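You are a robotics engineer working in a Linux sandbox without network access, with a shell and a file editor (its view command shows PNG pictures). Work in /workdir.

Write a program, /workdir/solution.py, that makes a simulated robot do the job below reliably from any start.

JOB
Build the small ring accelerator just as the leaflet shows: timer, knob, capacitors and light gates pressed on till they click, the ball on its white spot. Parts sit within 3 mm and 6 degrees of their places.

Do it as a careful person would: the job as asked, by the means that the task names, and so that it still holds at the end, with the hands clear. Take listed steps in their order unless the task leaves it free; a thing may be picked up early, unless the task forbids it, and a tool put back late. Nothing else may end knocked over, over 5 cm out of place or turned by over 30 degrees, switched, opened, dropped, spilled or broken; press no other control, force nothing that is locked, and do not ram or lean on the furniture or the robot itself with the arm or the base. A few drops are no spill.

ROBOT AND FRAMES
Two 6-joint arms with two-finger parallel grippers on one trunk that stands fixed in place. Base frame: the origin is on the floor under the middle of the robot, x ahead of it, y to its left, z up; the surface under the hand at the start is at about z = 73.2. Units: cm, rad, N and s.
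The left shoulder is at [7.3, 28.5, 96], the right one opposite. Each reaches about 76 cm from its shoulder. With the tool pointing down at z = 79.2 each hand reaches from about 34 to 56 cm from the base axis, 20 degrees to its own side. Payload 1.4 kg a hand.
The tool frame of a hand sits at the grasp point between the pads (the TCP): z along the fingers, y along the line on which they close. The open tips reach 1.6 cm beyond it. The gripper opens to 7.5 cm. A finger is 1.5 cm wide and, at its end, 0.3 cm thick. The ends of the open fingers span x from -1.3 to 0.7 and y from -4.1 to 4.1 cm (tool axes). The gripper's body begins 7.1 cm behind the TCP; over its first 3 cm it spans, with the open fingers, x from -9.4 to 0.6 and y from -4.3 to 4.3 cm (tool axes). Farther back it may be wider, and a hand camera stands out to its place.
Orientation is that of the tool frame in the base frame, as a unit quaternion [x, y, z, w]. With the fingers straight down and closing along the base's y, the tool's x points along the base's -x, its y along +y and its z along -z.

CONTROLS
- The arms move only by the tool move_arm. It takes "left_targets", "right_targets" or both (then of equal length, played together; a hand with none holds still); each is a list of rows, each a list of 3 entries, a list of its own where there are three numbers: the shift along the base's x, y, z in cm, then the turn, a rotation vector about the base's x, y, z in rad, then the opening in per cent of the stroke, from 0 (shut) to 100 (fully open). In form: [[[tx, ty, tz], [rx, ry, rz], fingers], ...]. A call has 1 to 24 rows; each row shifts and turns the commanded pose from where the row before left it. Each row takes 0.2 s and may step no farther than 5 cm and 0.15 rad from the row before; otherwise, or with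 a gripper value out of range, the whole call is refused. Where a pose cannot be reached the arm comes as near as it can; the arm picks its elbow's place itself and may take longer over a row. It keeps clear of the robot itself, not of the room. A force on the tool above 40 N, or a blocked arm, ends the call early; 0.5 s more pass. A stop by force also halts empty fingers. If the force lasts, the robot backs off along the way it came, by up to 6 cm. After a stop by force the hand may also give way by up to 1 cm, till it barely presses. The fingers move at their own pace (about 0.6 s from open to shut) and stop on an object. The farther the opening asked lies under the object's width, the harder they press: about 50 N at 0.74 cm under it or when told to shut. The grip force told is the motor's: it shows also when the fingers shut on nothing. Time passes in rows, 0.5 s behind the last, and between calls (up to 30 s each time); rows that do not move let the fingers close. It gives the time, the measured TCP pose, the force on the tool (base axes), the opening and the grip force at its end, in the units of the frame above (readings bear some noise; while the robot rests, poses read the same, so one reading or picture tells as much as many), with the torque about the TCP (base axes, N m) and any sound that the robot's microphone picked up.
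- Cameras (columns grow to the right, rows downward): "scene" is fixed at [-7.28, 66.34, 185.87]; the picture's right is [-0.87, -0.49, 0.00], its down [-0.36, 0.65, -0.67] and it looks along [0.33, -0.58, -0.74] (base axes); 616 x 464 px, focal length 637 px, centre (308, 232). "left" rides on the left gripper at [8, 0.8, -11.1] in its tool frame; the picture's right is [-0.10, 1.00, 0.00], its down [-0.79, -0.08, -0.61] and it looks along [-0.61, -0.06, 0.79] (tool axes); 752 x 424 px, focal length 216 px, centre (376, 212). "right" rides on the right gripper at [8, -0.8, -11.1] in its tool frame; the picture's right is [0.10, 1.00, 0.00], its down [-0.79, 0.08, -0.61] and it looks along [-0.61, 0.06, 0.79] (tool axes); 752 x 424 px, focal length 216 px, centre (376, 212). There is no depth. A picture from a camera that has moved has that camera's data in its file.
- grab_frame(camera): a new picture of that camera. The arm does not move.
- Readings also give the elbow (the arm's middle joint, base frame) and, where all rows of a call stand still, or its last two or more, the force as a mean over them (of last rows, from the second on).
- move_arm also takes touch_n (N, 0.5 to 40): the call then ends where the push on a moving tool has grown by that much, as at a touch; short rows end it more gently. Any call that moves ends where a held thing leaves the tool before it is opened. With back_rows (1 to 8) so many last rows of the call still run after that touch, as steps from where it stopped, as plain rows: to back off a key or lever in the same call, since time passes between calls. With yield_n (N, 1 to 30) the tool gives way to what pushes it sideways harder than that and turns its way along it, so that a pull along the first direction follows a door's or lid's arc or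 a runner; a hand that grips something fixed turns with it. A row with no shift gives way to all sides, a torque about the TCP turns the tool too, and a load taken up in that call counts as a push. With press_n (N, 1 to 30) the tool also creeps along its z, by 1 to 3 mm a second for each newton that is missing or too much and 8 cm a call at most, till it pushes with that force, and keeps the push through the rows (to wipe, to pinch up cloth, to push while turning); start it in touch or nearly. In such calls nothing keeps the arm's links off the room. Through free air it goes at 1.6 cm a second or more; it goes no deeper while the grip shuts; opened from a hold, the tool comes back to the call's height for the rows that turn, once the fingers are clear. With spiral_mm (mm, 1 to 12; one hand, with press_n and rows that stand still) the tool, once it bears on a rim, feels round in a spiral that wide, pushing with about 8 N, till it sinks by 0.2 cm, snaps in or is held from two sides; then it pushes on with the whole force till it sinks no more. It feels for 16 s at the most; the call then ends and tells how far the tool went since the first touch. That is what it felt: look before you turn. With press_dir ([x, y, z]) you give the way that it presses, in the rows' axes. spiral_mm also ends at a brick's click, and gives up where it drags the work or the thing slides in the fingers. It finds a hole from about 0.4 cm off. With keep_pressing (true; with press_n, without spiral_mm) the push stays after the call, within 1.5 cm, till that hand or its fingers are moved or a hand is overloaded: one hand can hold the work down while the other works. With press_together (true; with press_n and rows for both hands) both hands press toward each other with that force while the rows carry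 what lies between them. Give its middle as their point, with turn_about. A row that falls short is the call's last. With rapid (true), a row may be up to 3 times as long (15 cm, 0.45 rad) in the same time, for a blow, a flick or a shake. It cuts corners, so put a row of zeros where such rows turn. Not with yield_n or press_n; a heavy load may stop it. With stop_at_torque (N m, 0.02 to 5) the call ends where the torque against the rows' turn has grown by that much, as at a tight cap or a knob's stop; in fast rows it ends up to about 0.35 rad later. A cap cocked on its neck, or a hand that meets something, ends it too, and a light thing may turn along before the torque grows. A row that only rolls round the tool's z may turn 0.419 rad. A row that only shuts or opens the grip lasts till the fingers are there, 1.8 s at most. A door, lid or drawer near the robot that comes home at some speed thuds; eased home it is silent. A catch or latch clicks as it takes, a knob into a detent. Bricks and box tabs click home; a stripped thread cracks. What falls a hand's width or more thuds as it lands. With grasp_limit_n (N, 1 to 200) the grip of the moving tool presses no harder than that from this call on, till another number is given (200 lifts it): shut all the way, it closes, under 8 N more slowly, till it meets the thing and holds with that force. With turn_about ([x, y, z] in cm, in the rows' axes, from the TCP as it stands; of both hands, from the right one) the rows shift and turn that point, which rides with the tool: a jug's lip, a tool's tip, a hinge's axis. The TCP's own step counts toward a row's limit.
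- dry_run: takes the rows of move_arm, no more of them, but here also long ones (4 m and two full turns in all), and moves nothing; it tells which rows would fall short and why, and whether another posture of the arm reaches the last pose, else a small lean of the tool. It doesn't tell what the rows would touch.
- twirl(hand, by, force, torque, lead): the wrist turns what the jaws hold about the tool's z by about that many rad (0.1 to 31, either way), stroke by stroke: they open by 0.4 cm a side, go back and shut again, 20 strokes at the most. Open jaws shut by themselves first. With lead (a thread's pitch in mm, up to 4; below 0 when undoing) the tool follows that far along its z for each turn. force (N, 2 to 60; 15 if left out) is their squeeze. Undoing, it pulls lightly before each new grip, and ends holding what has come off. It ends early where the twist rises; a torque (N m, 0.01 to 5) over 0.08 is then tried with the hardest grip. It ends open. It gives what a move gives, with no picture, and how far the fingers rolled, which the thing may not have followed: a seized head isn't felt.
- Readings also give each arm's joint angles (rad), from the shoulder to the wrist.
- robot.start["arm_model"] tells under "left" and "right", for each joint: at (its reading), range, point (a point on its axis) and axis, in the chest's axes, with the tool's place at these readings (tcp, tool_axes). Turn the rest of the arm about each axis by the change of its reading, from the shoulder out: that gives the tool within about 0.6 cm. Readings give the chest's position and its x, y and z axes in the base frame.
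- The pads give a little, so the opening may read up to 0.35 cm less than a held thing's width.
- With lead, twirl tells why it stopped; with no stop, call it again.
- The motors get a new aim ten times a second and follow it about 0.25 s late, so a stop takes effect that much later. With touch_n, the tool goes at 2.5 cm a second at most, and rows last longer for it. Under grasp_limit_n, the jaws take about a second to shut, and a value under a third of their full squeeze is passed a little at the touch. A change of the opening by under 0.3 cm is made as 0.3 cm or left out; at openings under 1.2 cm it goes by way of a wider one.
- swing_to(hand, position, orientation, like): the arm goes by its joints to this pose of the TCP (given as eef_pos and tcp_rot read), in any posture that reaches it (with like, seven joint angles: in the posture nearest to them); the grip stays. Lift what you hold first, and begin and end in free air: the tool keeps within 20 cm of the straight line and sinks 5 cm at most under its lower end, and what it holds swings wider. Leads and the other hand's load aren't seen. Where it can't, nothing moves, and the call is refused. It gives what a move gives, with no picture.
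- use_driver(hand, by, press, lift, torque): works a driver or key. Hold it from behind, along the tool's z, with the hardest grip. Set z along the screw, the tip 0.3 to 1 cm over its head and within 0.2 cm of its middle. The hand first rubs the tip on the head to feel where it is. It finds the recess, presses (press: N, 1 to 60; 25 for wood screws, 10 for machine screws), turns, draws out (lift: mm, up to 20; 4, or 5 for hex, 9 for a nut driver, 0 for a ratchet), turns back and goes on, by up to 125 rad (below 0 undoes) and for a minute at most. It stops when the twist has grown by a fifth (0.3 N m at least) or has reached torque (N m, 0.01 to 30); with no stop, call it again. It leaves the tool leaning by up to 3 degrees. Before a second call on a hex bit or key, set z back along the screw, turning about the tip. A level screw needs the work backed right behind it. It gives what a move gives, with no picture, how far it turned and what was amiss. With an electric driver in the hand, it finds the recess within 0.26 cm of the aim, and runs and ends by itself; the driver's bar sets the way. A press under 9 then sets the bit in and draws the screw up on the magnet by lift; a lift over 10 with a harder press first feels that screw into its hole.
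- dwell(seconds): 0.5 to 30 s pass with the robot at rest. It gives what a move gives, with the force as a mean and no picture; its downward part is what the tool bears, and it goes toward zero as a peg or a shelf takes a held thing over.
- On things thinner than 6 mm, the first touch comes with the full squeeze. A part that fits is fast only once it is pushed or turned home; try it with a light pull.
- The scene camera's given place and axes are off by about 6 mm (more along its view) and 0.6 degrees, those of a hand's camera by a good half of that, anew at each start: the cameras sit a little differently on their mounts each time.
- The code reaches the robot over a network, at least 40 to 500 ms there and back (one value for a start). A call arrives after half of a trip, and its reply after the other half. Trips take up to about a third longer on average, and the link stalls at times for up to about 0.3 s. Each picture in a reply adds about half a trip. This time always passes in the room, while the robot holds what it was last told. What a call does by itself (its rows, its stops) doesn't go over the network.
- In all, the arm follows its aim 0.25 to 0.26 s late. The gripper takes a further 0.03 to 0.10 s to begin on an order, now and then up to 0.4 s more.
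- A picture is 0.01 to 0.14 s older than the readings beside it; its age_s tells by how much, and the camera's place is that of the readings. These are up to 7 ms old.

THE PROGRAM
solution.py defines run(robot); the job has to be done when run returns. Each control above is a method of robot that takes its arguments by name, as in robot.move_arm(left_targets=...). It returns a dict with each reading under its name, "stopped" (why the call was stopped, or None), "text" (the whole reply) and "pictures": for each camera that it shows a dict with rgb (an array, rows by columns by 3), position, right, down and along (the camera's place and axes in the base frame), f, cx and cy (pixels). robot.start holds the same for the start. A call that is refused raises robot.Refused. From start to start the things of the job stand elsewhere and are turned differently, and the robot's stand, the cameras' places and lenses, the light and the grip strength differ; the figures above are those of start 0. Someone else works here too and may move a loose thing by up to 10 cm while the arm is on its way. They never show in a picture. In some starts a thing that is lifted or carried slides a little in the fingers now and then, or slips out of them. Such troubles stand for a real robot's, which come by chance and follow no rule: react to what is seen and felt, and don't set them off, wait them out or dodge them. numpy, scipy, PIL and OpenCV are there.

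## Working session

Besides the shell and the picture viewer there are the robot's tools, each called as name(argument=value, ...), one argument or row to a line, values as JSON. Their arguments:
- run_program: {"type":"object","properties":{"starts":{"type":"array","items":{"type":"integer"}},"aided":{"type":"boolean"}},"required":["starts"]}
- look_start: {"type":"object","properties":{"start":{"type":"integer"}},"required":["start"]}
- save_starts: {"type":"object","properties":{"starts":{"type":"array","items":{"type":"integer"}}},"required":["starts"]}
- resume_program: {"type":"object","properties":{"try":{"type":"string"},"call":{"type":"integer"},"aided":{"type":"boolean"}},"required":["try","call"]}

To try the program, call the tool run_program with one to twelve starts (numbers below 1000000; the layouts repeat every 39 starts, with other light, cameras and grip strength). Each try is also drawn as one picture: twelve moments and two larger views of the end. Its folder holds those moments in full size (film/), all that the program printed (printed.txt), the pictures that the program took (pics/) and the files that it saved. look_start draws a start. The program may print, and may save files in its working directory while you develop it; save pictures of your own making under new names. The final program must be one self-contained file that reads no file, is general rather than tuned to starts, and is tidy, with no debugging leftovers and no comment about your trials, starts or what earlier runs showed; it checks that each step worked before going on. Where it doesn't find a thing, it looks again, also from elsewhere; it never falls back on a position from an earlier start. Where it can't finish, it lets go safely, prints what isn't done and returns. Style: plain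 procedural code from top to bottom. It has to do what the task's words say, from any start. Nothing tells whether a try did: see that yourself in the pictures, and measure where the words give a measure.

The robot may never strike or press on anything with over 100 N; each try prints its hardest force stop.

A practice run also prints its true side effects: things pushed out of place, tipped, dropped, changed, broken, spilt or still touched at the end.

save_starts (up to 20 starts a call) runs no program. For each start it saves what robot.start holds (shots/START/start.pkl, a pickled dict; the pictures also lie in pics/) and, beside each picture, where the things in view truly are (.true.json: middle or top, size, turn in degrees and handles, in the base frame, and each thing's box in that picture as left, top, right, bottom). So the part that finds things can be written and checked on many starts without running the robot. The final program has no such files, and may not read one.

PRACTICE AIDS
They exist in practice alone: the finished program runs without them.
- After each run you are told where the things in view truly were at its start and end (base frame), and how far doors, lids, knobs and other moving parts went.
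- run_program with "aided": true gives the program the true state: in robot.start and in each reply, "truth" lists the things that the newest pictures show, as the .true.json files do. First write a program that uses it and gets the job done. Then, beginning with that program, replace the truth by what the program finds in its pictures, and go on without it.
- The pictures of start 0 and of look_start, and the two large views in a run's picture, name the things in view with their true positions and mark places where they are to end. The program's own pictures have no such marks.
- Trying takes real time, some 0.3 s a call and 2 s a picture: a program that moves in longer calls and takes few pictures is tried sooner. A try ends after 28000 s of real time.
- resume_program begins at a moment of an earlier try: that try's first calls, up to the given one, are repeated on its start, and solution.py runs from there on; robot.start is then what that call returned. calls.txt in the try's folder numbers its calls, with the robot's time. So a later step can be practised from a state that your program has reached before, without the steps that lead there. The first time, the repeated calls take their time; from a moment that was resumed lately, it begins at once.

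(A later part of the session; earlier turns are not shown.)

```bash
cd /workdir; sed -n 561,1120p solution.py
```

```text
CLIP = make_kind("lock clip", "yellow", clip_shape(), (0, 0, 1.2),
                 pinches("x", 1.2, [(0, 0, 2.4)]) + pinches("y", 1.44, [(0, 0, 2.4)]) + pinches("x", 1.2, [(0, 0, 2.8)], 0.3)
                 + pinches("y", 1.44, [(0, 0, 2.85)], 0.3) + pinches("z", 3.28, [(0, 0, 1.64)], 1),
                 [shift(x, y, EYELET_HEIGHT) @ turn("z", 0 if y else PI / 2)
                  for x, y in ((-5, -10.7), (5, -10.7), (-5, 10.7), (5, 10.7), (-15.7, 0), (15.7, 0))],
                 2, rims=[PIN_HEIGHT - EYELET_HEIGHT])
GATE = make_kind("light gate", "dark", gate_shape(), (0, 0, 1.75),
                 pinches("y", 3.4, [(0, 0, 2.05)]) + pinches("y", 3.4, [(x, 0, 2.15) for x in (-0.45, -0.2, 0.2, 0.45)], 0.4, step=5)
                 + pinches("y", 3.4, [(0, 0, 1.3), (0, 0, 2.5)], 3)
                 + pinches("x", 1.3, [(0, 0, 2.2)])
                 + pinches("z", 2.78, [(x, y, 1.39) for x in (-0.3, 0.3) for y in (-1.21, 1.21)], 2),
                 [shift(-3.5, -8, TRACK_HEIGHT), shift(3.5, 8, TRACK_HEIGHT)], 2, SIDEWAYS, [0.65], True)
DISC = make_kind("green disc", "lime", disc_shape(), (0, 0, 0.3), [], [], 24)
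STEPS = [CAPACITOR, TIMER, KNOB, BLUE_COIL, ORANGE_COIL, CURVE, CLIP, GATE, BALL]


# ---------------------------------------------------------------- fitting shapes to pictures
# A search is a list of (reach, tolerance) in pixels, from coarse to fine.

NARROW = ((4, 1.5), (3, 1), (3, 0.7))
MEDIUM = ((8, 4), (5, 2)) + NARROW[1:]
WIDE = ((20, 8), (12, 5)) + MEDIUM


def project(view, points):
    """The pixels of points in the camera's frame."""
    return points[..., :2] / np.maximum(points[..., 2:], 1e-3) * view.focal + view.centre


def inside(view, pixels, border=0):
    return ((pixels >= border) & (pixels <= view.size - 1 - border)).all(-1)


def hidden(shape, eye, points, margin):
    """Which of the points the shape, grown by the margin, hides from the eye."""
    rays = points - eye
    lengths, directions = norm(rays), unit(rays)
    result = np.zeros(len(points), bool)
    for solid, planes in zip(shape.solids, shape.planes):
        middle = solid.mean(0) - eye
        radius = norm(solid - eye - middle).max() + 2 * max(margin, 0)
        along = directions @ middle
        k = np.flatnonzero((middle @ middle - along ** 2 < radius ** 2) & (along - radius < lengths) & ~result)
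        if len(k):
            rate = rays[k] @ planes[:, :3].T
            cut = (margin - planes[:, 3] - planes[:, :3] @ eye) / np.where(abs(rate) < 1e-9, 1e-9, rate)
            entering = rate <= -1e-9
            result[k] = np.where(entering, cut, 0).max(1).clip(0) < np.where(entering, 1, cut).min(1).clip(None, 1)
    return result


def outline(shape, eye):
    """The samples and their tangents, with those of round faces moved to the outline."""
    ray = eye - shape.points
    tangents = shape.tangents.copy()
    ball = shape.traits[:, 1] == 2
    tangents[ball] = unit(np.cross(tangents[ball], ray[ball]))
    ray -= tangents * (ray * tangents).sum(1, keepdims=True)
    radius = shape.traits[:, :1]
    sine = (abs(radius) / np.maximum(norm(ray), 1e-6)[:, None]).clip(0, 1)
    ray = unit(ray)
    return shape.points + abs(radius) * sine * ray + radius * np.sqrt(1 - sine ** 2) * np.cross(tangents, ray), tangents


def visible_edges(view, shape, T, screens=()):
    """The samples in sight when the shape has pose T in the camera's frame; screens may hide them."""
    eye = inverse(T)[:3, 3]
    points, tangents = outline(shape, eye)
    seen = carry(T, points)
    k = np.flatnonzero((seen[:, 2] > 2) & inside(view, project(view, seen), 5))
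    for screen, at in screens:
        back = inverse(at)
        k = k[~hidden(screen, back[:3, 3], carry(back, seen[k]), 0.12)]
    k = k[~hidden(shape, eye, points[k], -0.025)]
    pixels = project(view, seen[k])
    along = 100 * (project(view, seen[k] + 0.01 * tangents[k] @ T[:3, :3].T) - pixels)
    weights = np.minimum(norm(along) * shape.traits[k, 2] / 3, 1)
    return Record(pose=T, points=points[k], pixels=pixels, normals=unit(along[:, ::-1] * [-1, 1]),
                  weights=weights, drawn=shape.traits[k, 1] == 1)


def pixels_at(image, at):
    return cv2.remap(image, at.astype(np.float32), None, cv2.INTER_LINEAR, borderMode=cv2.BORDER_REPLICATE)


def peaks(response, steps, scale):
    """The offsets and the strengths of the four highest peaks in each row."""
    a, b, c = response[:, :-2], response[:, 1:-1], response[:, 2:]
    offsets = steps[1:-1] + 0.5 * (steps[1] - steps[0]) * (a - c) / np.minimum(a - 2 * b + c, -1e-6)
    strengths = np.where((b > a) & (b >= c), b, 0) / scale
    best = np.argsort(-strengths, axis=1)[:, :4]
    return np.take_along_axis(offsets, best, 1), np.take_along_axis(strengths, best, 1)


def edge_candidates(image, edges, reach):
    """The edges of an image that lie across each sample."""
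    steps = np.arange(-reach - 2, reach + 2.01, 0.5)
    profile = 0
    for aside in (-1, 0, 1):
        centres = edges.pixels + aside * edges.normals[:, ::-1] * [1, -1]
        at = (centres[:, None] + steps[:, None] * edges.normals[:, None]).astype(np.float32)
        profile = profile + cv2.remap(image, at, None, cv2.INTER_CUBIC, borderMode=cv2.BORDER_REPLICATE) / 3
    slope = norm(profile[:, 5:-3] + profile[:, 6:-2] - profile[:, 3:-5] - profile[:, 2:-6]) / 3
    light = profile.sum(2)
    before, here, after = light[:, :-8], light[:, 4:-4], light[:, 8:]
    dip = 0.3 * ((np.minimum(before, after) - here).clip(0) + (before + after - 2 * here).clip(0))
    level = (light[:, 3:-7] + light[:, 7:-3]) / 6
    return peaks(np.where(edges.drawn[:, None], dip, slope), steps[4:-4], 2.2 * level + 0.03)


def fit_edges(view, shape, T, doubt, screens=(), search=MEDIUM, start=None, finder=None, blur=0.0):
    """Fits a shape whose pose in the camera's frame is T with covariance doubt.

    Blur may swell or shrink it by so many pixels, which must not be taken for a change of distance.
    Gives the fitted pose, the share of the edges that were found, and what they tell of the pose.
    """
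    prior, swell = np.linalg.inv(doubt), 0.0
    fit = Record(pose=T if start is None else start, score=0.0, information=np.zeros((6, 6)), support=0.0)
    for reach, tolerance in search:
        edges = visible_edges(view, shape, fit.pose, screens)
        if len(edges.points) < 8:
            return Record(pose=T, score=0.0, information=np.zeros((6, 6)), support=0.0)
        offsets, strengths = (finder or partial(edge_candidates, view.light))(edges, reach)
        merit = np.sqrt(np.minimum(strengths / 0.15, 1).clip(0)) * (strengths > 0.012)
        rows = np.arange(len(offsets))
        outward = ((edges.pixels - edges.pixels.mean(0)) * edges.normals).sum(1) / norm(edges.pixels.std(0))
        for _ in range(5):
            seen = carry(fit.pose, edges.points)
            misses = offsets - ((project(view, seen) - edges.pixels) * edges.normals).sum(1)[:, None]
            match = merit * np.exp(-0.5 * np.minimum(((misses - swell * outward[:, None]) / tolerance) ** 2, 50))
            best = match.argmax(1)
            weights = edges.weights * match[rows, best]
            depth = seen[:, 2:]
            pull = np.c_[edges.normals, -(edges.normals * seen[:, :2]).sum(1, keepdims=True) / depth]
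            pull = (pull * view.focal / depth) @ fit.pose[:3, :3]
            jacobian = np.c_[pull, np.cross(edges.points, pull)]
            trust = weights / max(tolerance, 1) ** 2
            swelling = blur ** 2 * trust * outward / (blur ** 2 * trust @ outward ** 2 + 1)
            weighted = (jacobian.T - np.outer(jacobian.T @ swelling, outward)) * trust
            fit.information = weighted @ jacobian
            step = np.linalg.solve(fit.information + prior, weighted @ misses[rows, best] - prior @ gap(T, fit.pose))
            swell = swelling @ (misses[rows, best] - jacobian @ step)
            fit.pose = fit.pose @ nudge(step)
        fit.support = weights.sum()
        fit.score = fit.support / edges.weights.sum()
    return fit


def convex_mask(view, solids, T, mask, value=1, corner=(0, 0)):
    """Paints solids, with pose T in the camera's frame, into a mask that begins at a corner of the picture."""
    for solid in solids:
        seen = carry(T, solid)
        if seen[:, 2].max() > 1:
            seen[:, 2] = seen[:, 2].clip(1)
            hull = cv2.convexHull(np.round((project(view, seen) - corner) * 16).astype(np.int32))
            cv2.fillConvexPoly(mask, hull, value, cv2.LINE_8, 4)
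    return mask


def grown(mask, radius):
    return cv2.dilate(mask, cv2.getStructuringElement(cv2.MORPH_ELLIPSE, (2 * radius + 1,) * 2))


def camera_of(picture):
    return pose(picture["position"], np.transpose([picture["right"], picture["down"], picture["along"]]))


def make_view(arm, picture):
    """A hand camera's picture in linear light, with its calibrated pose."""
    rgb = np.asarray(picture["rgb"])[:, :, :3]
    return Record(arm=arm, q=arm.q, pose=camera_at(arm, arm.q), opening=arm.opening, shades=None, gripper=None,
                  light=cv2.GaussianBlur((rgb.astype(np.float32) / 255) ** 2.2, (0, 0), 0.5),
                  focal=picture["f"], centre=np.array([picture["cx"], picture["cy"]]) - 0.5,
                  size=np.array(rgb.shape[1::-1]))


def gripper_screen(view):
    return gripper_shape(view.opening), inverse(calibration(view.arm)[1])


def gripper_mask(view):
    if view.gripper is None:
        shape, T = gripper_screen(view)
        view.gripper = grown(convex_mask(view, shape.solids, T, np.zeros(view.size[::-1], np.uint8)), 3) > 0
    return view.gripper


CELL = 0.5
GROUND_X, GROUND_Y = np.meshgrid(np.arange(5, 90, CELL), np.arange(-105, 80, CELL))


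def ground_map(view, image, z):
    """The image as it lies on the level plane at z, and where that plane is in good sight."""
    seen = carry(inverse(view.pose), np.dstack([GROUND_X, GROUND_Y, np.full(GROUND_X.shape, z)]))
    at = project(view, seen).clip(-9, 9999).astype(np.float32)
    shown = cv2.remap((~gripper_mask(view)).astype(np.uint8), at, None, cv2.INTER_NEAREST) > 0
    steep = norm(seen) < 2.8 * (view.pose[2, 3] - z)
    return cv2.remap(image, at, None, cv2.INTER_NEAREST), shown & steep & (seen[..., 2] > 1)


def balanced(inner, outer):
    return inner / inner.sum() - outer / outer.sum()


def best_place(ground, pattern, yaws, allowed):
    """The score and the pose at which a pattern, a function of x and y, best matches a ground map."""
    x, y = np.meshgrid(*[np.arange(-52, 53) * CELL] * 2)
    best = (-np.inf, None)
    for yaw in yaws:
        template = pattern(x * np.cos(yaw) + y * np.sin(yaw), y * np.cos(yaw) - x * np.sin(yaw))
        scores = np.where(allowed, cv2.filter2D(ground, -1, template, borderType=cv2.BORDER_CONSTANT), -1)
        at = np.unravel_index(scores.argmax(), scores.shape)
        if scores[at] > best[0]:
            best = scores[at], shift(GROUND_X[at], GROUND_Y[at]) @ turn("z", yaw)
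    return best


# ---------------------------------------------------------------- calibration
# One Kalman filter holds both arms' errors and the places of the board and the mat.

def find_camera_mount(arm, view):
    """Places the camera relative to the fingers that it shows."""
    shape, T = gripper_screen(view)
    doubt = spread(0.5, 0.45 * DEG)
    starts = [shift(*offset) @ T for offset in itertools.product((-0.3, 0.3), (-0.3, 0.3), (-0.8, 0, 0.8))]
    fit = max((fit_edges(view, shape, T, restated(doubt, inverse(T)), (), WIDE, start) for start in [T] + starts), key=lambda f: f.score)
    if fit.score > 0.65:
        arm.mount = inverse(fit.pose)
        information = adjoint(arm.mount).T @ fit.information @ adjoint(arm.mount) / 4
        mount = arm.slot[12:18]
        world.doubt[np.ix_(mount, mount)] = np.linalg.inv(np.linalg.inv(doubt) + information) + spread(0.02, 0.05 * DEG)


def forecast(view, landmark, state):
    """A landmark's pose in the camera's frame, and how it depends on the filter's state."""
    def seen(x):
        return inverse(camera_at(view.arm, view.q, x)) @ landmark_pose(landmark, x)

    T = seen(state)
    jacobian = np.zeros((6, len(state)))
    for k in np.r_[view.arm.slot, landmark.slot]:
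        other = state.copy()
        other[k] += 1e-4
        jacobian[:, k] = gap(T, seen(other)) / 1e-4
    return T, jacobian


def arm_noise(T):
    """What the calibration cannot explain, for a thing with pose T in the camera's frame."""
    return restated(spread(0.06, 0.13 * DEG), inverse(T))


def learn(view, landmark, fit):
    """Updates the filter with a fit of a landmark, unless the two disagree."""
    noise = np.linalg.inv(fit.information + np.eye(6) * 1e-3) + arm_noise(fit.pose)
    state = world.state
    for _ in range(3):
        T, jacobian = forecast(view, landmark, state)
        surprise = gap(T, fit.pose) + jacobian @ (state - world.state)
        weight = np.linalg.inv(jacobian @ world.doubt @ jacobian.T + noise)
        gain = world.doubt @ jacobian.T @ weight
        state = world.state + gain @ surprise
    if surprise @ weight @ surprise > 60:
        return False
    world.state = state
    world.doubt = world.doubt - gain @ jacobian @ world.doubt
    world.doubt = (world.doubt + world.doubt.T) / 2 + np.diag(np.r_[ERROR_SPREAD, ERROR_SPREAD, np.zeros(6)] * 0.004) ** 2
    view.pose = camera_at(view.arm, view.q)
    return True


def unsettle(landmark, length, angle):
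    """Allows for a landmark lying elsewhere than the filter has it."""
    world.doubt[landmark.slot, landmark.slot] += np.square([length, length, angle])


def expected(view, landmark):
    T, jacobian = forecast(view, landmark, world.state)
    return T, jacobian @ world.doubt @ jacobian.T + arm_noise(T)


def warmth_of(view):
    """Redness against greenness, which tells wood from mat whatever the shadows."""
    red, green, _ = np.moveaxis(cv2.GaussianBlur(view.light, (0, 0), 1) + 0.004, 2, 0)
    return np.log(red / green).clip(-0.5, 0.5)


def warm_edges(view):
    return partial(edge_candidates, np.dstack([warmth_of(view) + 1] * 3))


def track_mat(view, screens):
    """Calibrates on the edges of the mat, as far as they are in sight."""
    T, doubt = expected(view, MAT)
    rough = fit_edges(view, MAT_EDGE, T, 6 * doubt, screens, WIDE[1:3], finder=warm_edges(view))
    fit = fit_edges(view, MAT_EDGE, rough.pose, restated(spread(0.5, 2 * DEG), inverse(T)), screens, NARROW[1:])
    return fit.score > 0.75 and fit.support > 25 and learn(view, MAT, fit)


def track_board(view, screens=()):
    """Fits the board, with what is built on it, near its known place; None if it is not there."""
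    T, doubt = expected(view, BOARD)
    screens = [gripper_screen(view), *screens]
    fits = []
    for widen, search in ((2, MEDIUM), (30, WIDE)):
        if all(fit.score < 0.62 for fit in fits):
            rough = fit_edges(view, world.built, T, widen * doubt, screens, search)
            fits.append(fit_edges(view, world.built, rough.pose, spread(0.5, 2 * DEG), screens, NARROW[1:]))
    fit = max(fits, key=lambda f: f.score)
    return fit if fit.score > 0.54 and fit.support > 40 and learn(view, BOARD, fit) else None


def search_board(view):
    """Looks for the board anywhere in the view: a wooden rectangle with mat around it."""
    ground, shown = ground_map(view, warmth_of(view), BOARD_TOP)

    def plank(x, y):
        beyond = np.maximum(abs(x) - BOARD_HALF[0], abs(y) - BOARD_HALF[1])
        return balanced(beyond < 0, (beyond > 0) & (beyond < 3))

    score, place = best_place(ground * shown, plank, np.arange(0, PI, 3 * DEG), shown)
    if score < 0.25:
        return None
    T, screens = inverse(view.pose) @ shift(z=BOARD_TOP) @ place, [gripper_screen(view)]
    doubt = spread(2.0, 4 * DEG)
    rough = fit_edges(view, board_shape(True), T, doubt, screens, WIDE[:3], finder=warm_edges(view))
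    if world.board_known and (inverse(view.pose @ rough.pose) @ board_pose())[0, 0] < 0:
        rough.pose = rough.pose @ turn("z", PI)
    fit = max((fit_edges(view, world.built, rough.pose, doubt, screens, search) for search in (WIDE[1:], MEDIUM)),
              key=lambda f: f.score)
    if fit.score < 0.54 or fit.support < 150:
        return None
    if not world.board_known:
        marks = project(view, carry(fit.pose, [(x, y, 0) for x in (-1.6, -0.8, 0, 0.8, 1.6) for y in (11.5, -11.5)]))
        u, v = marks.round().astype(int).clip(0, view.size - 1).T
        signs = (colour_mask(view, "blue")[v, u] * 1 - colour_mask(view, "orange")[v, u]) * inside(view, marks)
        vote = signs[::2].sum() - signs[1::2].sum()
        if abs(vote) < 3:
            return None
        if vote < 0:
            fit = fit_edges(view, world.built, fit.pose @ turn("z", PI), doubt, screens, NARROW)
    elif learn(view, BOARD, fit):
        return fit
    T = view.pose @ fit.pose
    world.state[BOARD.slot] = T[0, 3], T[1, 3], np.arctan2(T[1, 0], T[0, 0])
    unsettle(BOARD, 10, 0.3)
    return fit if learn(view, BOARD, fit) else None


# ---------------------------------------------------------------- finding things by colour
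# A colour is three ranges: of log(red / green), of log(blue / green) and of log brightness,
# after the picture has been balanced on the mat.

MAT_COLOUR = np.array([68, 90, 77]) / 255
COLOURS = {"mat": ((-0.55, -0.15), (-0.35, -0.04), (-2.4, 0)), "lime": ((-2, -0.55), (-2, -0.25), (-2, 1)),
           "blue": ((-2, -0.2), (0.24, 2), (-3, 1)), "purple": ((0.08, 1), (0.22, 2), (-3, 1)),
           "red": ((0.5, 3), (-0.46, 0.3), (-3, 1)), "orange": ((0.38, 1.1), (-3, -0.42), (-3, 1)),
           "yellow": ((-0.12, 0.34), (-3, -0.66), (-3, 1)), "grey": ((-0.2, 0.04), (0.02, 0.25), (-2.2, -0.3)),
           "dark": ((-0.15, 0.28), (-0.13, 0.25), (-5, -1.3)), "pale": ((-0.13, 0.075), (-0.08, 0.09), (-0.95, 1)),
           "table": ((0.07, 0.3), (-0.27, -0.06), (-1.2, 1))}
DULL = ("grey", "dark", "pale")


def colour_mask(view, colour, shadow=0.0):
    """The pixels of a colour, which may lie in a shadow so deep."""
    if view.shades is None:
        logs = np.log(cv2.GaussianBlur(view.light, (0, 0), 0.6) + 0.002) / 2.2
        red, green, blue = np.moveaxis(logs, 2, 0)
        mat = (abs(green - red - 0.3) < 0.15) & (abs(green - blue - 0.17) < 0.12)
        if mat.sum() > 6000:
            view.arm.balance = (np.log(MAT_COLOUR) - np.median(logs[mat][::7], 0)).astype(np.float32)
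        logs += view.arm.balance
        view.shades = np.dstack([logs[..., 0] - logs[..., 1], logs[..., 2] - logs[..., 1], logs.max(2)])
    low, high = np.transpose(COLOURS[colour])
    return cv2.inRange(view.shades, low - [0, 0, shadow], high) > 0


def seen_share(views, colour, unseen=0.0):
    """For each cell of the table, the share of the views that show this colour there."""
    maps = [ground_map(view, colour_mask(view, colour).astype(np.uint8), MAT_TOP) for view in views]
    hits, looks = sum(found * shown.astype(int) for found, shown in maps), sum(shown.astype(int) for _, shown in maps)
    return np.where(looks, hits / np.maximum(looks, 1), unseen).astype(np.float32)


def find_mat(views):
    """Finds the mat, calibrates on its edges, and gives its front, back, right and left limit."""
    size = [round(2 * half / CELL) | 1 for half in MAT_HALF]
    cover = cv2.blur(seen_share(views, "mat", 0.5), size, borderType=cv2.BORDER_CONSTANT)
    at = np.unravel_index(cover.argmax(), cover.shape)
    world.state[MAT.slot] = GROUND_X[at], GROUND_Y[at], 0
    if sum(track_mat(view, screens_of(view, [])) for view in views) < 3:
        raise Trouble("the mat is not to be found")
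    for view in views:
        view.pose = camera_at(view.arm, view.q)
    return [middle + side * half for middle, half in zip(world.state[MAT.slot], MAT_HALF) for side in (-1, 1)]


def find_fixtures(views):
    """The foot of the leaflet and the middles of the spools on either side of it."""
    behind = (GROUND_X > world.mat[1] - 2) & (GROUND_X < world.mat[1] + 24)
    white, table = seen_share(views, "pale"), seen_share(views, "table")

    def foot(x, y):
        face, before = (x > 0) & (x < 3) & (abs(y) < 21), (x < 0) & (x > -3) & (abs(y) < 21)
        return balanced(face, before | ((x > -1) & (x < 2) & (abs(abs(y) - 22.5) < 1.5)))

    _, leaflet = best_place(white, foot, np.arange(-16, 17, 2) * DEG, behind & (GROUND_X < world.mat[1] + 14))
    spools = []
    for side in (-1, 1):
        beside = behind & (side * (GROUND_Y - leaflet[1, 3]) > 28) & (GROUND_X > world.mat[1] + 9)
        beside &= (GROUND_Y > world.mat[2]) & (GROUND_Y < world.mat[3] + 5)
        spools.append(best_place(1 - table.clip(0, 0.5) * 2, lambda x, y: balanced(
            (x < 2) & (np.hypot(x, y) < 10), (x < 2) & (abs(np.hypot(x, y) - 11.5) < 1.5)), [0], beside)[1])
    return leaflet, spools


def on_mat(x, y, margin=0.0):
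    x0, y0, yaw = world.state[MAT.slot]
    x, y = x - x0, y - y0
    return (abs(x + yaw * y) < MAT_HALF[0] - margin) & (abs(y - yaw * x) < MAT_HALF[1] - margin)


def on_board(x, y, margin=0.0):
    return (abs(carry(inverse(board_pose()), [(x, y, 0)])[0, :2]) + margin < BOARD_HALF).all()


def ground_height(x, y):
    """The height of what lies under a part: the board with what is built on it, the mat or the bare table."""
    if on_board(x, y):
        around = np.linspace(-0.4, 0.4, 3)
        return np.median(heights_of(world.built, board_pose(), *np.meshgrid(x + around, y + around)).clip(BOARD_TOP))
    return MAT_TOP if on_mat(x, y, -0.5) else MAT_TOP - MAT_THICKNESS


def middle_of(kind, T):
    return carry(T, [kind.middle])[..., 0, :]


def resting_doubt(kind, T, length):
    """What is known of a part that lies about near this pose, as a covariance in its own frame."""
    x, y, z = middle_of(kind, T)
    if on_board(x, y, -0.8 * kind.radius):
        height, tilt = 0.7, 12 * DEG
    elif on_mat(x, y, -kind.radius) and not on_mat(x, y, kind.radius):
        height, tilt = 0.2, 4 * DEG
    else:
        height, tilt = 0.15, 0.8 * DEG
    return restated(spread((length, length, height), (tilt, tilt, 15 * DEG)), inverse(T) @ shift(x, y, z))


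def silhouette(view, kind, T):
    """Where a part with pose T in the camera's frame shows its colour and where it does not, and their corner."""
    pixels = project(view, carry(T, np.concatenate(kind.shape.solids))).clip(-200, view.size + 200)
    rim = int(np.clip(0.45 * view.focal / middle_of(kind, T)[2], 3, 7))
    corner = np.floor(pixels.min(0)).astype(int) - rim - 1
    size = np.ceil(pixels.max(0)).astype(int) + rim + 2 - corner
    mask = convex_mask(view, kind.shape.solids, T, np.zeros(size[::-1], np.uint8), 1, corner)
    mask[(grown(mask, rim) > 0) & (mask == 0)] = 2
    for patch, normal in kind.shape.patches:
        if normal is None or (T[:3, :3] @ normal) @ carry(T, patch)[0] < 0:
            convex_mask(view, [patch], T, mask, 0 if normal is None else 2, corner)
    return (mask == 1).astype(np.float32), (mask == 2).astype(np.float32), corner


def glints(view, distance=None):
    """Round spots that are whiter than all about them, as the mirror ball is on any ground.

    They lie at this distance or, without one, on the table. The dull stud in the mat's corner does not count.
    """
    red, blue, level = np.moveaxis(view.shades, 2, 0)
    white, mask = level - np.ptp([red, blue, 0 * red], axis=0), np.zeros(red.shape, np.uint8)
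    v, u = np.nonzero((white > -0.47) & (white >= grown(white, 2)) & (np.hypot(red, blue + 0.02) < 0.1))
    if not len(u):
        return mask > 0
    rays = unit(np.c_[(np.c_[u, v] - view.centre) / view.focal, np.ones(len(u))])
    spots = rays * (distance or (view.pose[2, 3] - MAT_TOP - 0.8) / (-rays @ view.pose[2, :3]).clip(0.1)[:, None])
    across, angles = unit(np.cross(rays, [0, 1, 0])), np.arange(0, 360, 5)[:, None, None] * DEG
    rings = np.cos(angles) * across + np.sin(angles) * np.cross(rays, across)
    about = pixels_at(white, project(view, spots + 1.25 * rings)).max(0)
    at_stud = norm(np.cross(rays, carry(inverse(view.pose) @ landmark_pose(MAT), [MAT_STUD]))) < 1.2
    for k in np.flatnonzero(white[v, u] > np.maximum(about + 0.07, np.where(at_stud, -0.33, -1))):
        disc = spots[k] + np.sqrt(np.linspace(0, 1.2, 16))[:, None, None] * rings[::2, k]
        shine = (pixels_at(white, project(view, disc)) - about[k]).clip(1e-6)
        convex_mask(view, [np.average(disc.reshape(-1, 3), 0, shine.ravel()) + 0.65 * rings[:, k]], shift(), mask)
    return mask > 0


def kind_mask(view, kind, T=None, shadow=0.0):
    """The pixels that may show a part of this kind, lying on the table or with a pose near T in the camera's frame."""
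    mask = colour_mask(view, kind.colour, shadow)
    if kind is BALL and (T is None or (view.pose @ T)[2, 3] < BOARD_TOP + 1.5):
        mask &= glints(view, None if T is None else norm(T[:3, 3]))
    return mask


def evidence_of(mask, unknown):
    """1 where the picture shows a part's colour, 0 where it does not, and in between where it cannot tell."""
    return np.where(unknown, 0.45, mask).astype(np.float32)


def likeness(view, kind, T, evidence, reach):
    """How well a part's silhouette fits the colour when it may slide by some pixels, and by which it slides."""
    if middle_of(kind, T)[2] < 4:
        return 0.0, np.zeros(2)
    body, rim, corner = silhouette(view, kind, T)
    window = cv2.warpAffine(evidence, np.c_[np.eye(2), reach - corner].astype(float), np.add(body.shape[::-1], 2 * reach).tolist(),
                            flags=cv2.INTER_NEAREST, borderValue=0.45)
    extra = cv2.matchTemplate((window == 1).astype(np.float32), rim, cv2.TM_CCORR)
    scores = cv2.matchTemplate(window, body, cv2.TM_CCORR) / (body.sum() + extra + 1)
    return float(scores.max()), np.array(np.unravel_index(scores.argmax(), scores.shape))[::-1] - reach


def point_under(view, pixel, z):
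    ray = view.pose[:3, :3] @ np.r_[(pixel - view.centre) / view.focal, 1]
    return view.pose[:3, 3] + ray * (z - view.pose[2, 3]) / min(ray[2], -1e-3)


def slid(view, kind, T, pixels):
    """The pose, moved along the table so that it shows so many pixels away."""
    middle = middle_of(kind, T)
    there = point_under(view, project(view, carry(inverse(view.pose), [middle]))[0] + pixels, middle[2])
    return shift(*(there - middle)) @ T


def colour_candidates(view, kind, evidence, edges, reach):
    """Where the part's colour ends, across each sample of its silhouette."""
    body, rim, corner = silhouette(view, kind, edges.pose)
    near = edges.pixels[:, None] - corner + np.array([[-2], [2]]) * edges.normals[:, None]
    inward = pixels_at(body, near) * pixels_at(rim, near)[:, ::-1]
    steps = np.arange(-reach - 3, reach + 3.01)
    profile = pixels_at(evidence, edges.pixels[:, None] + steps[:, None] * edges.normals[:, None])
    fall = (profile[:, :-4] + profile[:, 1:-3] - profile[:, 3:-1] - profile[:, 4:]) / 2
    return peaks((inward[:, :1] - inward[:, 1:]) * fall - 0.6, steps[2:-2], 2.0)


def lamp_vote(view, kind, T):
    """1 if the red lamp of a light gate shows where this pose has it, -1 if it ought to but does not."""
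    lamp = carry(T, [(0, 0, 2.85)])[0]
    pixel = project(view, lamp)
    if kind is not GATE or unit(lamp) @ T[:3, 2] > -0.15 or not inside(view, pixel, 4):
        return 0
    u, v = pixel.round().astype(int)
    red, blue, _ = np.moveaxis(view.shades[v - 2:v + 3, u - 2:u + 3], 2, 0)
    return 0 if gripper_mask(view)[v, u] else 1 if (red + blue.clip(None, 0)).max() > 0.25 else -1


def fit_finely(view, kind, T, doubt, evidence, screens, search, start=None):
    """Fits a part's edges, and adds the covariance, how well the colour matches, and the merit on the whole."""
    fit = fit_edges(view, kind.shape, T, doubt, screens, search, start, blur=0.4)
    fit.doubt = np.linalg.inv(np.linalg.inv(doubt) + fit.information)
    fit.match = likeness(view, kind, fit.pose, evidence, 1)[0]
    fit.merit = fit.match + 0.4 * fit.score + 0.06 * lamp_vote(view, kind, fit.pose)
    return fit


def fit_part(view, kind, T, doubt, evidence, screens, start=None):
    """Fits a part near pose T in the camera's frame: roughly by its colour, then finely by its edges."""
    scale = view.focal / max(middle_of(kind, T)[2], 5)
    search = [(int(reach * scale) + 3, reach * scale / 2 + 1) for reach in (0.9, 0.4)]
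    rough = fit_edges(view, kind.shape, T, doubt, (), search, start, partial(colour_candidates, view, kind, evidence), 0.5)
```

```bash
cd /workdir; sed -n 1121,1640p solution.py
```

```text
    return fit_finely(view, kind, T, doubt, evidence, screens, NARROW, rough.pose)


def fit_resting(view, kind, T, evidence, screens):
    """Fits a part that lies about near pose T."""
    fit = fit_part(view, kind, inverse(view.pose) @ T, resting_doubt(kind, T, 1.0), evidence, screens)
    fit.pose = view.pose @ fit.pose
    return fit


def search_part(view, kind, evidence, pixel, reach, screens, any_rest):
    """The best of all ways in which a part may lie near a pixel."""
    back, found = inverse(view.pose), []
    for rests in (kind.rests[:kind.usual_rests], kind.rests[kind.usual_rests:] if any_rest else []):
        tries = []
        for rest in rests:
            x, y, _ = point_under(view, pixel, MAT_TOP + middle_of(kind, rest)[2])
            yaws = np.arange(0, 360 / (len(kind.twins) if abs(rest[2, 2]) > 0.9 else 1), 15) * DEG
            poses = shift(x, y, ground_height(x, y)) @ turn("z", yaws) @ rest
            matches, slides = zip(*(likeness(view, kind, back @ T, evidence, reach) for T in poses))
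            best = matches >= np.maximum(np.roll(matches, 1), np.roll(matches, -1)).clip(0.35)
            tries += [(matches[k], slid(view, kind, poses[k], slides[k])) for k in np.flatnonzero(best)]
        fits = [fit_resting(view, kind, T, evidence, screens) for _, T in sorted(tries, key=lambda t: -t[0])[:5]]
        for fit in fits:
            fit.merit -= 0.05 * bool(found)
        found += fits
        if found and max(fit.match for fit in found) > 0.8:
            break
    return max(found, key=lambda fit: fit.merit, default=None)


def surroundings(view, part=None, built=True):
    """The kinds of the parts other than this one, each with its pose in the camera's frame."""
    poses = [board_pose() @ other.place if built and other.place is not None else
             tool_at(view.arm, view.q) @ view.arm.in_hand if other is view.arm.load else other.pose for other in world.parts]
    return [(other.kind, inverse(view.pose) @ T) for other, T in zip(world.parts, poses) if other is not part and T is not None]


def screens_of(view, parts):
    """The gripper, the board and these parts, as shapes with poses in the camera's frame."""
    return [gripper_screen(view), (BARE_BOARD, inverse(view.pose) @ board_pose())] + [(kind.shape, T) for kind, T in parts]


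def covered(view, parts, colour=None, before=np.inf):
    """The pixels hidden by the gripper, and by fittings and parts that may have this colour or lie nearer than a distance."""
    mask = np.zeros(view.size[::-1], np.uint8)
    things = [(BARE_BOARD.solids[1:], colour in DULL, inverse(view.pose) @ board_pose())]
    for solids, alike, T in things + [(kind.shape.solids, kind.colour == colour, T) for kind, T in parts]:
        convex_mask(view, [solid for solid in solids if alike or norm(carry(T, solid).mean(0)) < before], T, mask)
    return (grown(mask, 2) > 0) | gripper_mask(view)


def setting(view, part, T, shadow=0.0):
    """For a part near pose T in the camera's frame: the evidence of its colour, and the screens that may hide it."""
    kind, middle = part.kind, middle_of(part.kind, T)
    near = [(other, at) for other, at in surroundings(view, part)
            if norm(np.cross(middle_of(other, at), unit(middle))) < other.radius + 2 * kind.radius + 1]
    # Areas of its colour that are much larger than the part are a background, against which it does not show.
    size = int(2.6 * kind.radius * view.focal / max(middle[2], 5)) | 1
    background = cv2.morphologyEx(kind_mask(view, kind, T).astype(np.uint8), cv2.MORPH_OPEN, np.ones((size, size))) > 0
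    unknown = covered(view, near, kind.colour, norm(middle)) | background
    return evidence_of(kind_mask(view, kind, T, shadow), unknown), screens_of(view, near)


def refit(view, part, T, tight, wide, starts):
    """Fits a part within a tight covariance of pose T in the camera's frame, unless it has clearly shifted."""
    kind, (evidence, screens) = part.kind, setting(view, part, T, 0.5)
    kept = fit_finely(view, kind, T, tight, evidence, screens, MEDIUM[1:])
    fits = [fit_finely(view, kind, T, wide, evidence, screens, MEDIUM[1:], start) for start in starts]
    fits += [fit_part(view, kind, T, wide, evidence, screens, start) for start in starts[::3]]
    in_view = max(kept.support, 1e-3) / max(kept.score, 1e-3)

    def merit(fit):
        step = gap(T, fit.pose)
        return 0.7 * fit.match + min(fit.support / in_view, 1) + (0.15 if fit is kept else -0.02 * step @ np.linalg.solve(wide, step))

    best = max([kept, *fits], key=merit)
    best.shifted = best is not kept
    if kind is BALL:
        # Its outline is too faint to tell its distance.
        best.pose = pose(unit(best.pose[:3, 3]) * norm(T[:3, 3]), best.pose[:3, :3])
    return best


def search_track(view, ball):
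    """Takes over the ball's pose if the view shows it anywhere in the track; gives that pose on the board."""
    board = track_board(view, screens_of(view, surroundings(view, built=False))[2:])
    if board is None:
        return None
    others = surroundings(view, ball)
    poses, screens = board.pose @ TRACK_LINE, screens_of(view, others)
    tops = carry(poses, [(0, 0, 0.35)])[:, 0]
    free = (tops[:, 2] > 4) & (tops[:, 2] < 28) & inside(view, project(view, tops), 10)
    for screen, at in screens:
        free &= ~hidden(screen, inverse(at)[:3, 3], carry(inverse(at), tops), 0.05)
    evidence = (colour_mask(view, BALL.colour) & ~covered(view, others, BALL.colour, 0)).astype(np.float32)
    matches = np.array([likeness(view, BALL, T, evidence, 1)[0] if seen else 0 for T, seen in zip(poses, free)])
    best = np.flatnonzero(matches >= np.maximum(np.roll(matches, 1), np.roll(matches, -1)).clip(0.25))
    fits = [fit_finely(view, BALL, T, spread((0.3, 0.06, 0.04), 0.01), evidence, screens, NARROW) for T in poses[best]]
    for fit, place in zip(fits, TRACK_LINE[best]):
        # Gleams on the grey track look much like the ball; near its spot the track is orange.
        fit.score += 0.12 * (norm((place - BALL.places[0])[:2, 3]) < 1.3)
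    fit = max(fits, key=lambda fit: fit.score + 0.3 * fit.match, default=None)
    if fit is None or fit.match < 0.3 or fit.score < 0.65:
        return None
    ball.pose, ball.doubt = view.pose @ fit.pose, fit.doubt
    return inverse(board.pose) @ fit.pose


def may_lie_at(x, y):
    """Whether a part can lie there, on the table before or between the fixtures."""
    front, back, right, left = world.mat
    cell = ((np.array([x, y]) - RELIEF_CORNER) / GRAIN).astype(int).clip(0, np.subtract(RELIEF_SIZE, 1))
    return front - 3 < x < back + 20 and right - 3.5 < y < left + 6 + 0.4 * (x - front) and (world.fixed[tuple(cell)] < 77 or x < back)


def in_sight(eye, spot, heights=None):
    """Whether the fixtures, or all things in a relief, leave the view from the eye to a spot free."""
    return headroom(world.fixed if heights is None else heights, np.linspace(eye, spot + 3 * unit(eye - spot), 30, axis=-2)) > 0


def sightings(view, kind, steepness):
    """Parts of a kind that the view shows apart from the known ones, at no flatter an angle than this."""
    # A part that has been dropped may lie on others, and is looked for where its colour stands out from theirs.
    plain = []
    if kind.name in world.upset and kind in (CLIP, GATE, BALL):
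        plain = [BLUE_COIL, ORANGE_COIL] + [CURVE, TIMER, CAPACITOR] * (kind is CLIP)
    evidence = evidence_of(kind_mask(view, kind), covered(view, [known for known in surroundings(view) if known[0] not in plain]))
    _, _, boxes, centres = cv2.connectedComponentsWithStats(
        cv2.morphologyEx((evidence == 1).astype(np.uint8), cv2.MORPH_CLOSE, np.ones((3, 3))))
    found = []
    for (_, _, width, height, area), centre in zip(boxes[1:], centres[1:]):
        spot = point_under(view, centre, MAT_TOP + 1)
        ray = spot - view.pose[:3, 3]
        scale = view.focal / (ray @ view.pose[:3, 2])
        if -unit(ray)[2] < steepness or scale < 9 * steepness - 1.5 or not may_lie_at(*spot[:2]):
            continue
        size = kind.radius * scale
        if 0.25 < area / size ** 2 < 12 and in_sight(view.pose[:3, 3], spot):
            reach = int(0.3 * size + abs(max(width, height) / 2 - 0.8 * size)) + 2
            fit = search_part(view, kind, evidence, centre, reach, [gripper_screen(view)], kind.name in world.upset)
            if fit and fit.match > 0.5 and fit.score > 0.3:
                found.append(fit)
    return found


def shows(view, spot):
    seen = carry(inverse(view.pose), [spot])[0]
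    pixel = project(view, seen)
    return (seen[2] > 4 and inside(view, pixel, 15) and not gripper_mask(view)[tuple(pixel[::-1].astype(int))]
            and in_sight(view.pose[:3, 3], spot))


def agreement(views, kind, T):
    """How well the three best views bear out that a part lies there."""
    ranked = []
    for view in views:
        if shows(view, middle_of(kind, T)):
            ranked.append((norm(middle_of(kind, T) - view.pose[:3, 3]) ** 2 / (view.pose[2, 3] - MAT_TOP), view))
    matches = []
    for _, view in sorted(ranked, key=lambda pair: pair[0])[:3]:
        seen = inverse(view.pose) @ T
        matches.append(likeness(view, kind, seen, evidence_of(kind_mask(view, kind, seen), gripper_mask(view)), 3)[0])
    return np.mean(matches + matches[:1]) if matches else 0.0


def swap_ends(capacitor):
    flip = shift(z=3.4) @ turn("x", PI)
    capacitor.pose, capacitor.doubt = capacitor.pose @ flip, restated(capacitor.doubt, flip)


def note_print(view, part):
    """Weighs which end of a capacitor bears the print, which is its top, and turns its pose to suit."""
    T, red = inverse(view.pose) @ part.pose, colour_mask(view, "red")
    x, y = (grid.ravel() for grid in np.meshgrid(np.linspace(-0.55, 0.55, 9), np.linspace(-1.3, 1.3, 19)))
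    for z, side in ((3.4, 1), (0, -1)):
        points = carry(T, np.c_[x, y, np.full(len(x), z)])
        pixels = project(view, points)
        facing = -side * unit(points.mean(0)) @ T[:3, 2]
        if facing > 0.3 and points[:, 2].min() > 3 and inside(view, pixels).all():
            u, v = pixels.round().astype(int).T
            if not covered(view, surroundings(view, part), "red", norm(points.mean(0)))[v, u].any():
                printed = np.clip((0.85 - red[v, u].mean()) / 0.15, -1, 1)
                part.top_known += side * printed * (facing * view.focal / points[0, 2] / 10) ** 2
    if part.top_known < 0:
        part.top_known *= -1
        swap_ends(part)


def lost_parts():
    return [part for part in world.parts
            if part.pose is None and part.place is None and all(arm.load is not part for arm in world.arms)]


def collect(views, kind):
    """Gives poses to those parts of a kind that have none, as far as the views show them."""
    for steepness, least in ((0.8, 0.72), (0.62, 0.68), (0.62, 0.55), (0.4, 0.55)):
        for view in views:
            missing = [part for part in lost_parts() if part.kind is kind]
            if not missing:
                return
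            fits = [fit for fit in sightings(view, kind, steepness)
                    if all(norm(middle_of(kind, fit.pose) - spot) > 2 for spot in missing[0].doubted)]
            for fit in fits:
                fit.match = agreement(views, kind, fit.pose)
            for part, fit in zip(missing, sorted((fit for fit in fits if fit.match > least), key=lambda fit: -fit.match)):
                middle = middle_of(kind, fit.pose)
                if all(other.pose is None or norm(middle_of(other.kind, other.pose) - middle) > 1.5 for other in world.parts):
                    part.pose, part.doubt, part.top_known = fit.pose, fit.doubt, 0.0
                    if part.last is None or norm(middle - part.last) > 2:
                        part.blame = 0


# ---------------------------------------------------------------- clearance
# A relief is a height map of all that the arms must keep above.

GRAIN = 0.2
RELIEF_CORNER, RELIEF_SIZE = np.array([-10.0, -115.0]), (550, 1050)
RELIEF_X, RELIEF_Y = np.meshgrid(*[c + GRAIN * (np.arange(n) + 0.5) for c, n in zip(RELIEF_CORNER, RELIEF_SIZE)], indexing="ij")
DOWN = turn("y", PI)
SHELF_EDGE, SHELF_HALF = 16.5, 45.5
ROBOT_BODY = np.select([np.hypot(RELIEF_X - 6, abs(RELIEF_Y) - 30) < 7.5, (RELIEF_X < SHELF_EDGE) & (abs(RELIEF_Y) < SHELF_HALF)],
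                       [101, 86.4]).astype(np.float32)


def fixed_relief(ball=None):
    """The table, the robot's own body, and the leaflet and spools or, till they are found, the room where they may be."""
    x, y = RELIEF_X, RELIEF_Y
    if world.mat is None:
        heights = np.where(x > 52, np.minimum(80 + 2.1 * (x - 52), 103), 80)
    else:
        heights = np.where(on_mat(x, y), MAT_TOP, MAT_TOP - MAT_THICKNESS)
        for spool in world.spools:
            heights = np.where(np.hypot(x - spool[0, 3], y - spool[1, 3]) < 10.3, MAT_TOP + 8, heights)
        back, along, _ = np.moveaxis(carry(inverse(world.leaflet), np.dstack([x, y, 0 * x])), -1, 0)
        if ball is not None:
            # A ball that has rolled against the leaflet shows how far off its foot is at least.
            back -= np.clip((inverse(world.leaflet) @ ball.pose)[0, 3] + 1.4, 0, 2)
        heights = np.where((back > -0.2) & (abs(along) < 21.8), np.minimum(MAT_TOP + 1.5 + 2.3 * back, 103), heights)
    return np.maximum(heights, ROBOT_BODY).astype(np.float32)


def top_of(planes, x, y):
    """The height of a convex solid, given by its planes, over points of the table."""
    a, b, c, d = planes.T
    level = (0.03 - d - x[..., None] * a - y[..., None] * b) / np.where(abs(c) < 1e-6, 1e-6, c)
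    top, bottom = np.where(c > -1e-6, level, 1e9).min(-1), np.where(c > -1e-6, -1e9, level).max(-1)
    return np.where(top >= bottom, top - 0.03, 0)


def heights_of(shape, T, x, y):
    back = inverse(T)
    return np.max([top_of(planes @ back, x, y) for planes in shape.planes], 0)


def raise_relief(heights, shape, T):
    back = inverse(T)
    for solid, planes in zip(shape.solids, shape.planes):
        cells = (carry(T, solid)[:, :2] - RELIEF_CORNER) / GRAIN
        area = tuple(slice(max(int(a), 0), max(int(b) + 1, 0)) for a, b in zip(cells.min(0), cells.max(0)))
        heights[area] = np.maximum(heights[area], top_of(planes @ back, RELIEF_X[area], RELIEF_Y[area]))


def relief(without=None):
    """The relief with the board and all parts that lie about, but for one."""
    heights = fixed_relief(without) if without and without.kind is BALL and without.pose is not None else world.fixed.copy()
    if world.board_known:
        raise_relief(heights, world.built, board_pose())
    for part in world.parts:
        if part is not without and part.pose is not None:
            raise_relief(heights, part.kind.shape, part.pose)
    return heights


def widened(heights, margin):
    cells = round(margin / GRAIN)
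    return grown(heights, cells) if cells < 5 else cv2.dilate(heights, np.ones((2 * cells - 1,) * 2))


def headroom(heights, points):
    """How far the lowest of each set of points stays above the relief."""
    i, j = (((points[..., k] - RELIEF_CORNER[k]) / GRAIN).clip(0, RELIEF_SIZE[k] - 1).astype(np.int32) for k in (0, 1))
    ground = np.take(heights.reshape(*heights.shape[:-2], -1), i * RELIEF_SIZE[1] + j, -1, mode="clip")
    return (points[..., 2] - ground).min(-1)


def ring_of(corners, spacing):
    """Points along a closed polygon."""
    corners = np.array(corners, float)
    return np.concatenate([np.linspace(a, b, int(norm(b - a) / spacing) + 1, endpoint=False)
                           for a, b in zip(corners, np.roll(corners, -1, 0))])


def finger_cloud():
    """Points round a finger, closest along its sloping far edge, which comes lowest when the hand leans."""
    def section(z):
        far = np.interp(-z, (-FINGER_TIP, 1.1, 3.9, 5.2), (-0.73, -2.6, -6.2, -9.6))
        thickness = np.interp(-z, -FINGER_SECTIONS[:, 0], FINGER_SECTIONS[:, 2])
        return [(0.6, 0, z), (0.6, thickness, z), (far, min(thickness, 0.3 + thickness / 2), z), (far, 0, z)]

    rings = [ring_of(section(z), 0.45 + 0.2 * (FINGER_TIP - z))
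             for z in (FINGER_TIP, 1.2, 0.8, 0.3, -0.3, -1.1, -2, -3, -3.9, -5.2, -6.2)]
    return np.concatenate(rings + [np.linspace(*section(z)[2:], 3) for z in (-0.7, -1.55, -2.5, -3.45, -4.2, -4.5, -4.85)])


FINGER_CLOUD = finger_cloud()
CUBE = np.array([v for v in itertools.product((-1, 0, 1), repeat=3) if any(v)], float)
PALM_CLOUD = np.concatenate([ring_of(rectangle(-9.5, 0.7, -4.5, 4.5, z), 2) for z in (-6.6, -10.4)]
                            + [cylinder(shift(-4.4, 0, -16), 3.8, 3)])


def hand_cloud(arm, opening):
    """Points on the fingers, the palm, the camera and its stalk, in the tool's frame."""
    finger = FINGER_CLOUD + [0, opening / 2, 0]
    camera = carry(arm.mount, 1.3 * CUBE - [0, 0, 0.5])
    return np.concatenate([finger, finger * [1, -1, 1], PALM_CLOUD, camera, np.linspace(camera.mean(0), (0, 0, -13), 5)])


def arm_cloud(arm, q):
    """Points round the wrist and the forearm."""
    elbow, pitch, yaw, _ = (frame[..., :3, 3] for frame in true_frames(arm, q))
    bowl = 5 * unit(CUBE[CUBE[:, 2] <= 0])
    return np.concatenate([middle[..., None, :] + bowl for middle in (yaw, pitch, 0.6 * pitch + 0.4 * elbow)], -2)


def travel_room(arm, q, heights):
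    """The headroom of the hand, its load and the wrist at these joint readings."""
    cloud = hand_cloud(arm, arm.opening)[::2]
    if arm.load is not None:
        cloud = np.r_[cloud, carry(arm.in_hand, arm.load.kind.shape.points[::4])]
    return np.minimum(headroom(heights, carry(tool_at(arm, q), cloud)), headroom(heights, arm_cloud(arm, q)))


# ---------------------------------------------------------------- moving

def read_arms(reply):
    world.reply = reply
    world.clicked |= any(line.startswith("heard") and ("snap" in line or "click" in line) for line in reply["text"].splitlines())
    for arm in world.arms:
        arm.q = np.delete(reply[arm.name + "_joint angles"], 2)
        arm.opening = max(reply[arm.name + "_opening"], 0.0)
        arm.force = np.array(reply[arm.name + "_ft_force"])


def tool_now(arm):
    return tool_at(arm, arm.q)


def stated_tool(arm, q):
    return arm.base @ link_frames(arm, q)[3]


def send(arm, steps, **options):
    """Plays steps of shift and turn; tells whether something stopped them."""
    for first in range(0, len(steps), 24):
        rows = [[step[:3].tolist(), step[3:].tolist(), 100 * arm.grip / STROKE] for step in steps[first:first + 24]]
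        read_arms(world.robot.move_arm(**{arm.name + "_targets": rows}, **options))
        for step in steps[first:first + 24]:
            arm.aim = moved(arm.aim, step)
        if world.reply["stopped"] or "out of reach" in world.reply["text"]:
            arm.aim = stated_tool(arm, arm.q)
            return True
    return False


def lag(arm):
    """How far the command lies ahead of the tool. The joints are soft, so this grows with any push."""
    return stride(stated_tool(arm, arm.q), arm.aim)


def ease(arm, free_lag):
    """Takes back what the command has gained since the tool last moved freely."""
    back = free_lag - lag(arm)
    n = int(max(norm(back[:3]) / 0.8, norm(back[3:]) / 0.05)) + 1
    send(arm, [back / n] * n)


def steps_through(arm, path, length=4.5):
    """The steps along a path of joint readings, each short enough for one row."""
    steps = []
    for a, b in zip(path, path[1:]):
        for n in itertools.count(1):
            poses = stated_tool(arm, np.linspace(a, b, n + 1))
            leg = np.array([stride(A, B) for A, B in zip(poses, poses[1:])])
            if norm(leg[:, :3]).max() < length and norm(leg[:, 3:]).max() < 0.145:
                break
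        steps += list(leg)
    return steps


def line_to(arm, q, T):
    """The joint readings along the straight line from q to a pose."""
    start = tool_at(arm, q)
    way = stride(start, T)
    n = int(norm(way[:3]) / 4.2) + 1
    return [q, *nearest_joints(arm, np.array([moved(start, way * k / n) for k in range(1, n + 1)]))]


def glide(arm, T, **options):
    """A straight move; tells whether something stopped it."""
    return send(arm, steps_through(arm, line_to(arm, arm.q, T)), **options)


def settle(arm, T, size, tolerance, tries, height_weight=0.3):
    """Corrects the command till friction no longer keeps a thing of this size from its pose, but does not force it there."""
    first = lag(arm)
    for _ in range(tries):
        way = stride(tool_now(arm), T)
        if norm(way * [1, 1, height_weight, size, size, size]) < tolerance:
            return
        glide(arm, T)
        if norm((lag(arm) - first)[:3]) > 1.6:
            ease(arm, first)
            return


def lower(arm, T, floor, step, steer_above=-9.0):
    """Lowers the tool along the vertical through T to a height above it; tells whether something held it first."""
    first = arm.free_lag = lag(arm)
    for _ in range(30):
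        now = tool_now(arm)
        height = now[2, 3] - T[2, 3]
        if height < floor + 0.15:
            return False
        if height > steer_above:
            drop = min(max(step, 0.6 * (height - floor) * (floor >= 0 and arm.q[2] > LEAST_ELBOW + 0.25)), height - floor)
            stopped = glide(arm, shift(z=height - drop) @ T, **({"touch_n": 10} if drop > 1.5 else {}))
        else:
            drop = 2 * step
            stopped = glide(arm, shift(z=-drop) @ now)
        if stopped:
            raise Trouble("the way down is stopped: " + str(world.reply["stopped"]))
        if now[2, 3] - tool_now(arm)[2, 3] > min(0.8 * drop, 1.5):
            arm.free_lag = lag(arm)
        if arm.free_lag[2] - lag(arm)[2] > (0.85 if arm.force[2] > 1.5 else 1.5) or first[2] - lag(arm)[2] > 2:
            break
    return True


def rise(arm, height):
    """Goes straight up, in short steps at first; tells whether something held the tool back."""
    T, first = tool_now(arm), lag(arm)
    for z in [z for z in (0.5, 1.2) if z < height - 0.3] + [height]:
        glide(arm, shift(z=z) @ T)
        if lag(arm)[2] - first[2] > 1.1:
            ease(arm, first)
            return True
    return False


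def withdraw(arm, least=0.0):
    """Goes straight up till the fingers have room to open fully."""
    hands = np.concatenate([hand_cloud(arm, opening) for opening in np.linspace(arm.opening, STROKE, 3)])
    height = np.clip(0.9 - headroom(widened(relief(), 0.4), carry(tool_now(arm), hands)), least, 7)
    if height > 0.3 and rise(arm, height):
        set_grip(arm, arm.opening + 1.5)
        rise(arm, height)


def circle(arm, step, radius):
    """Leads the command along a spiral that closes in on where a step ends, rocking it about the vertical."""
    radii, angles = np.linspace(radius, 0.15, 22), np.linspace(0, 5 * PI, 22) + 20 * radius
    spiral = radii[:, None] * np.c_[np.cos(angles), np.sin(angles), np.zeros((22, 3)), 0.06 * np.sin(1.7 * angles)]
    send(arm, np.diff([np.zeros(6), *(step + spiral), step], axis=0))


def set_grip(arm, opening, **options):
    arm.grip = float(np.clip(opening, 0, STROKE))
    send(arm, [np.zeros(6)], **options)


TUCKED = np.array([0.0, 1.55, 1.25, PI / 2, 0.0])
RISES = (0, 1.5, 3, 4.5, 6, 8, 12, 18, 25)


def ways_up(arm, T, heights):
    """The heights above a pose at which the arm is in free air, with its joint readings there."""
    q = nearest_joints(arm, shift(z=RISES) @ T)
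    free = (travel_room(arm, q, heights) > 0.9) & (slack(q) > min(slack(q[0]), 0) - 0.1)
    return [(height, joints) for height, joints, usable in zip(RISES, q, free) if usable] or [(0, q[0])]


def route(arm, goal):
    """The lowest free way to a pose: straight up, over by the joints, and straight down."""
    start, bare = tool_now(arm), relief()
    for heights in (np.maximum(widened(bare, 1.4), MAT_TOP + 4), widened(bare, 0.4)):
        pairs = sorted(itertools.product(ways_up(arm, start, heights), ways_up(arm, goal, heights)), key=lambda p: p[0][0] + p[1][0])
        for tucked, ((first, a), (last, b)) in itertools.product((False, True), pairs):
            over = [a, np.r_[a[0], TUCKED], np.r_[b[0], TUCKED], b] if tucked else [a, b]
            samples = np.concatenate([np.linspace(p, r, 3 + int(25 * abs(r - p).max()))[1:-1] for p, r in zip(over, over[1:])])
            high_ends = [q for q in (a, b) if tool_at(arm, q)[2, 3] > MAT_TOP + 9]
            if travel_room(arm, samples, heights).min() > min([0.8] + [travel_room(arm, q, heights) - 0.2 for q in high_ends]):
                up = line_to(arm, arm.q, shift(z=first) @ start) if first else []
                return [leg for leg in (up, over, line_to(arm, b, goal) if last else []) if leg]
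    raise Trouble("no free way leads there")


def travel(arm, goal):
    """Takes the tool to a pose through free air, after parking the other arm."""
    if slack(joints_for(arm, goal)) < 0:
        raise Trouble("a pose lies out of reach")
    for other in world.arms:
        if other is not arm and not other.parked:
            park(other)
    drive(arm, goal)


def drive(arm, goal):
    arm.parked = False
    steps = []
    for leg in route(arm, goal):
        steps += steps_through(arm, leg) + [np.zeros(6)]
    if send(arm, steps) or norm(stride(tool_now(arm), goal)[:3]) > 2.5:
        raise Trouble("the arm has not arrived: " + str(world.reply["stopped"]))


def park(arm):
    drive(arm, tool_at(arm, np.r_[-0.9, TUCKED]))
    arm.parked = True
```

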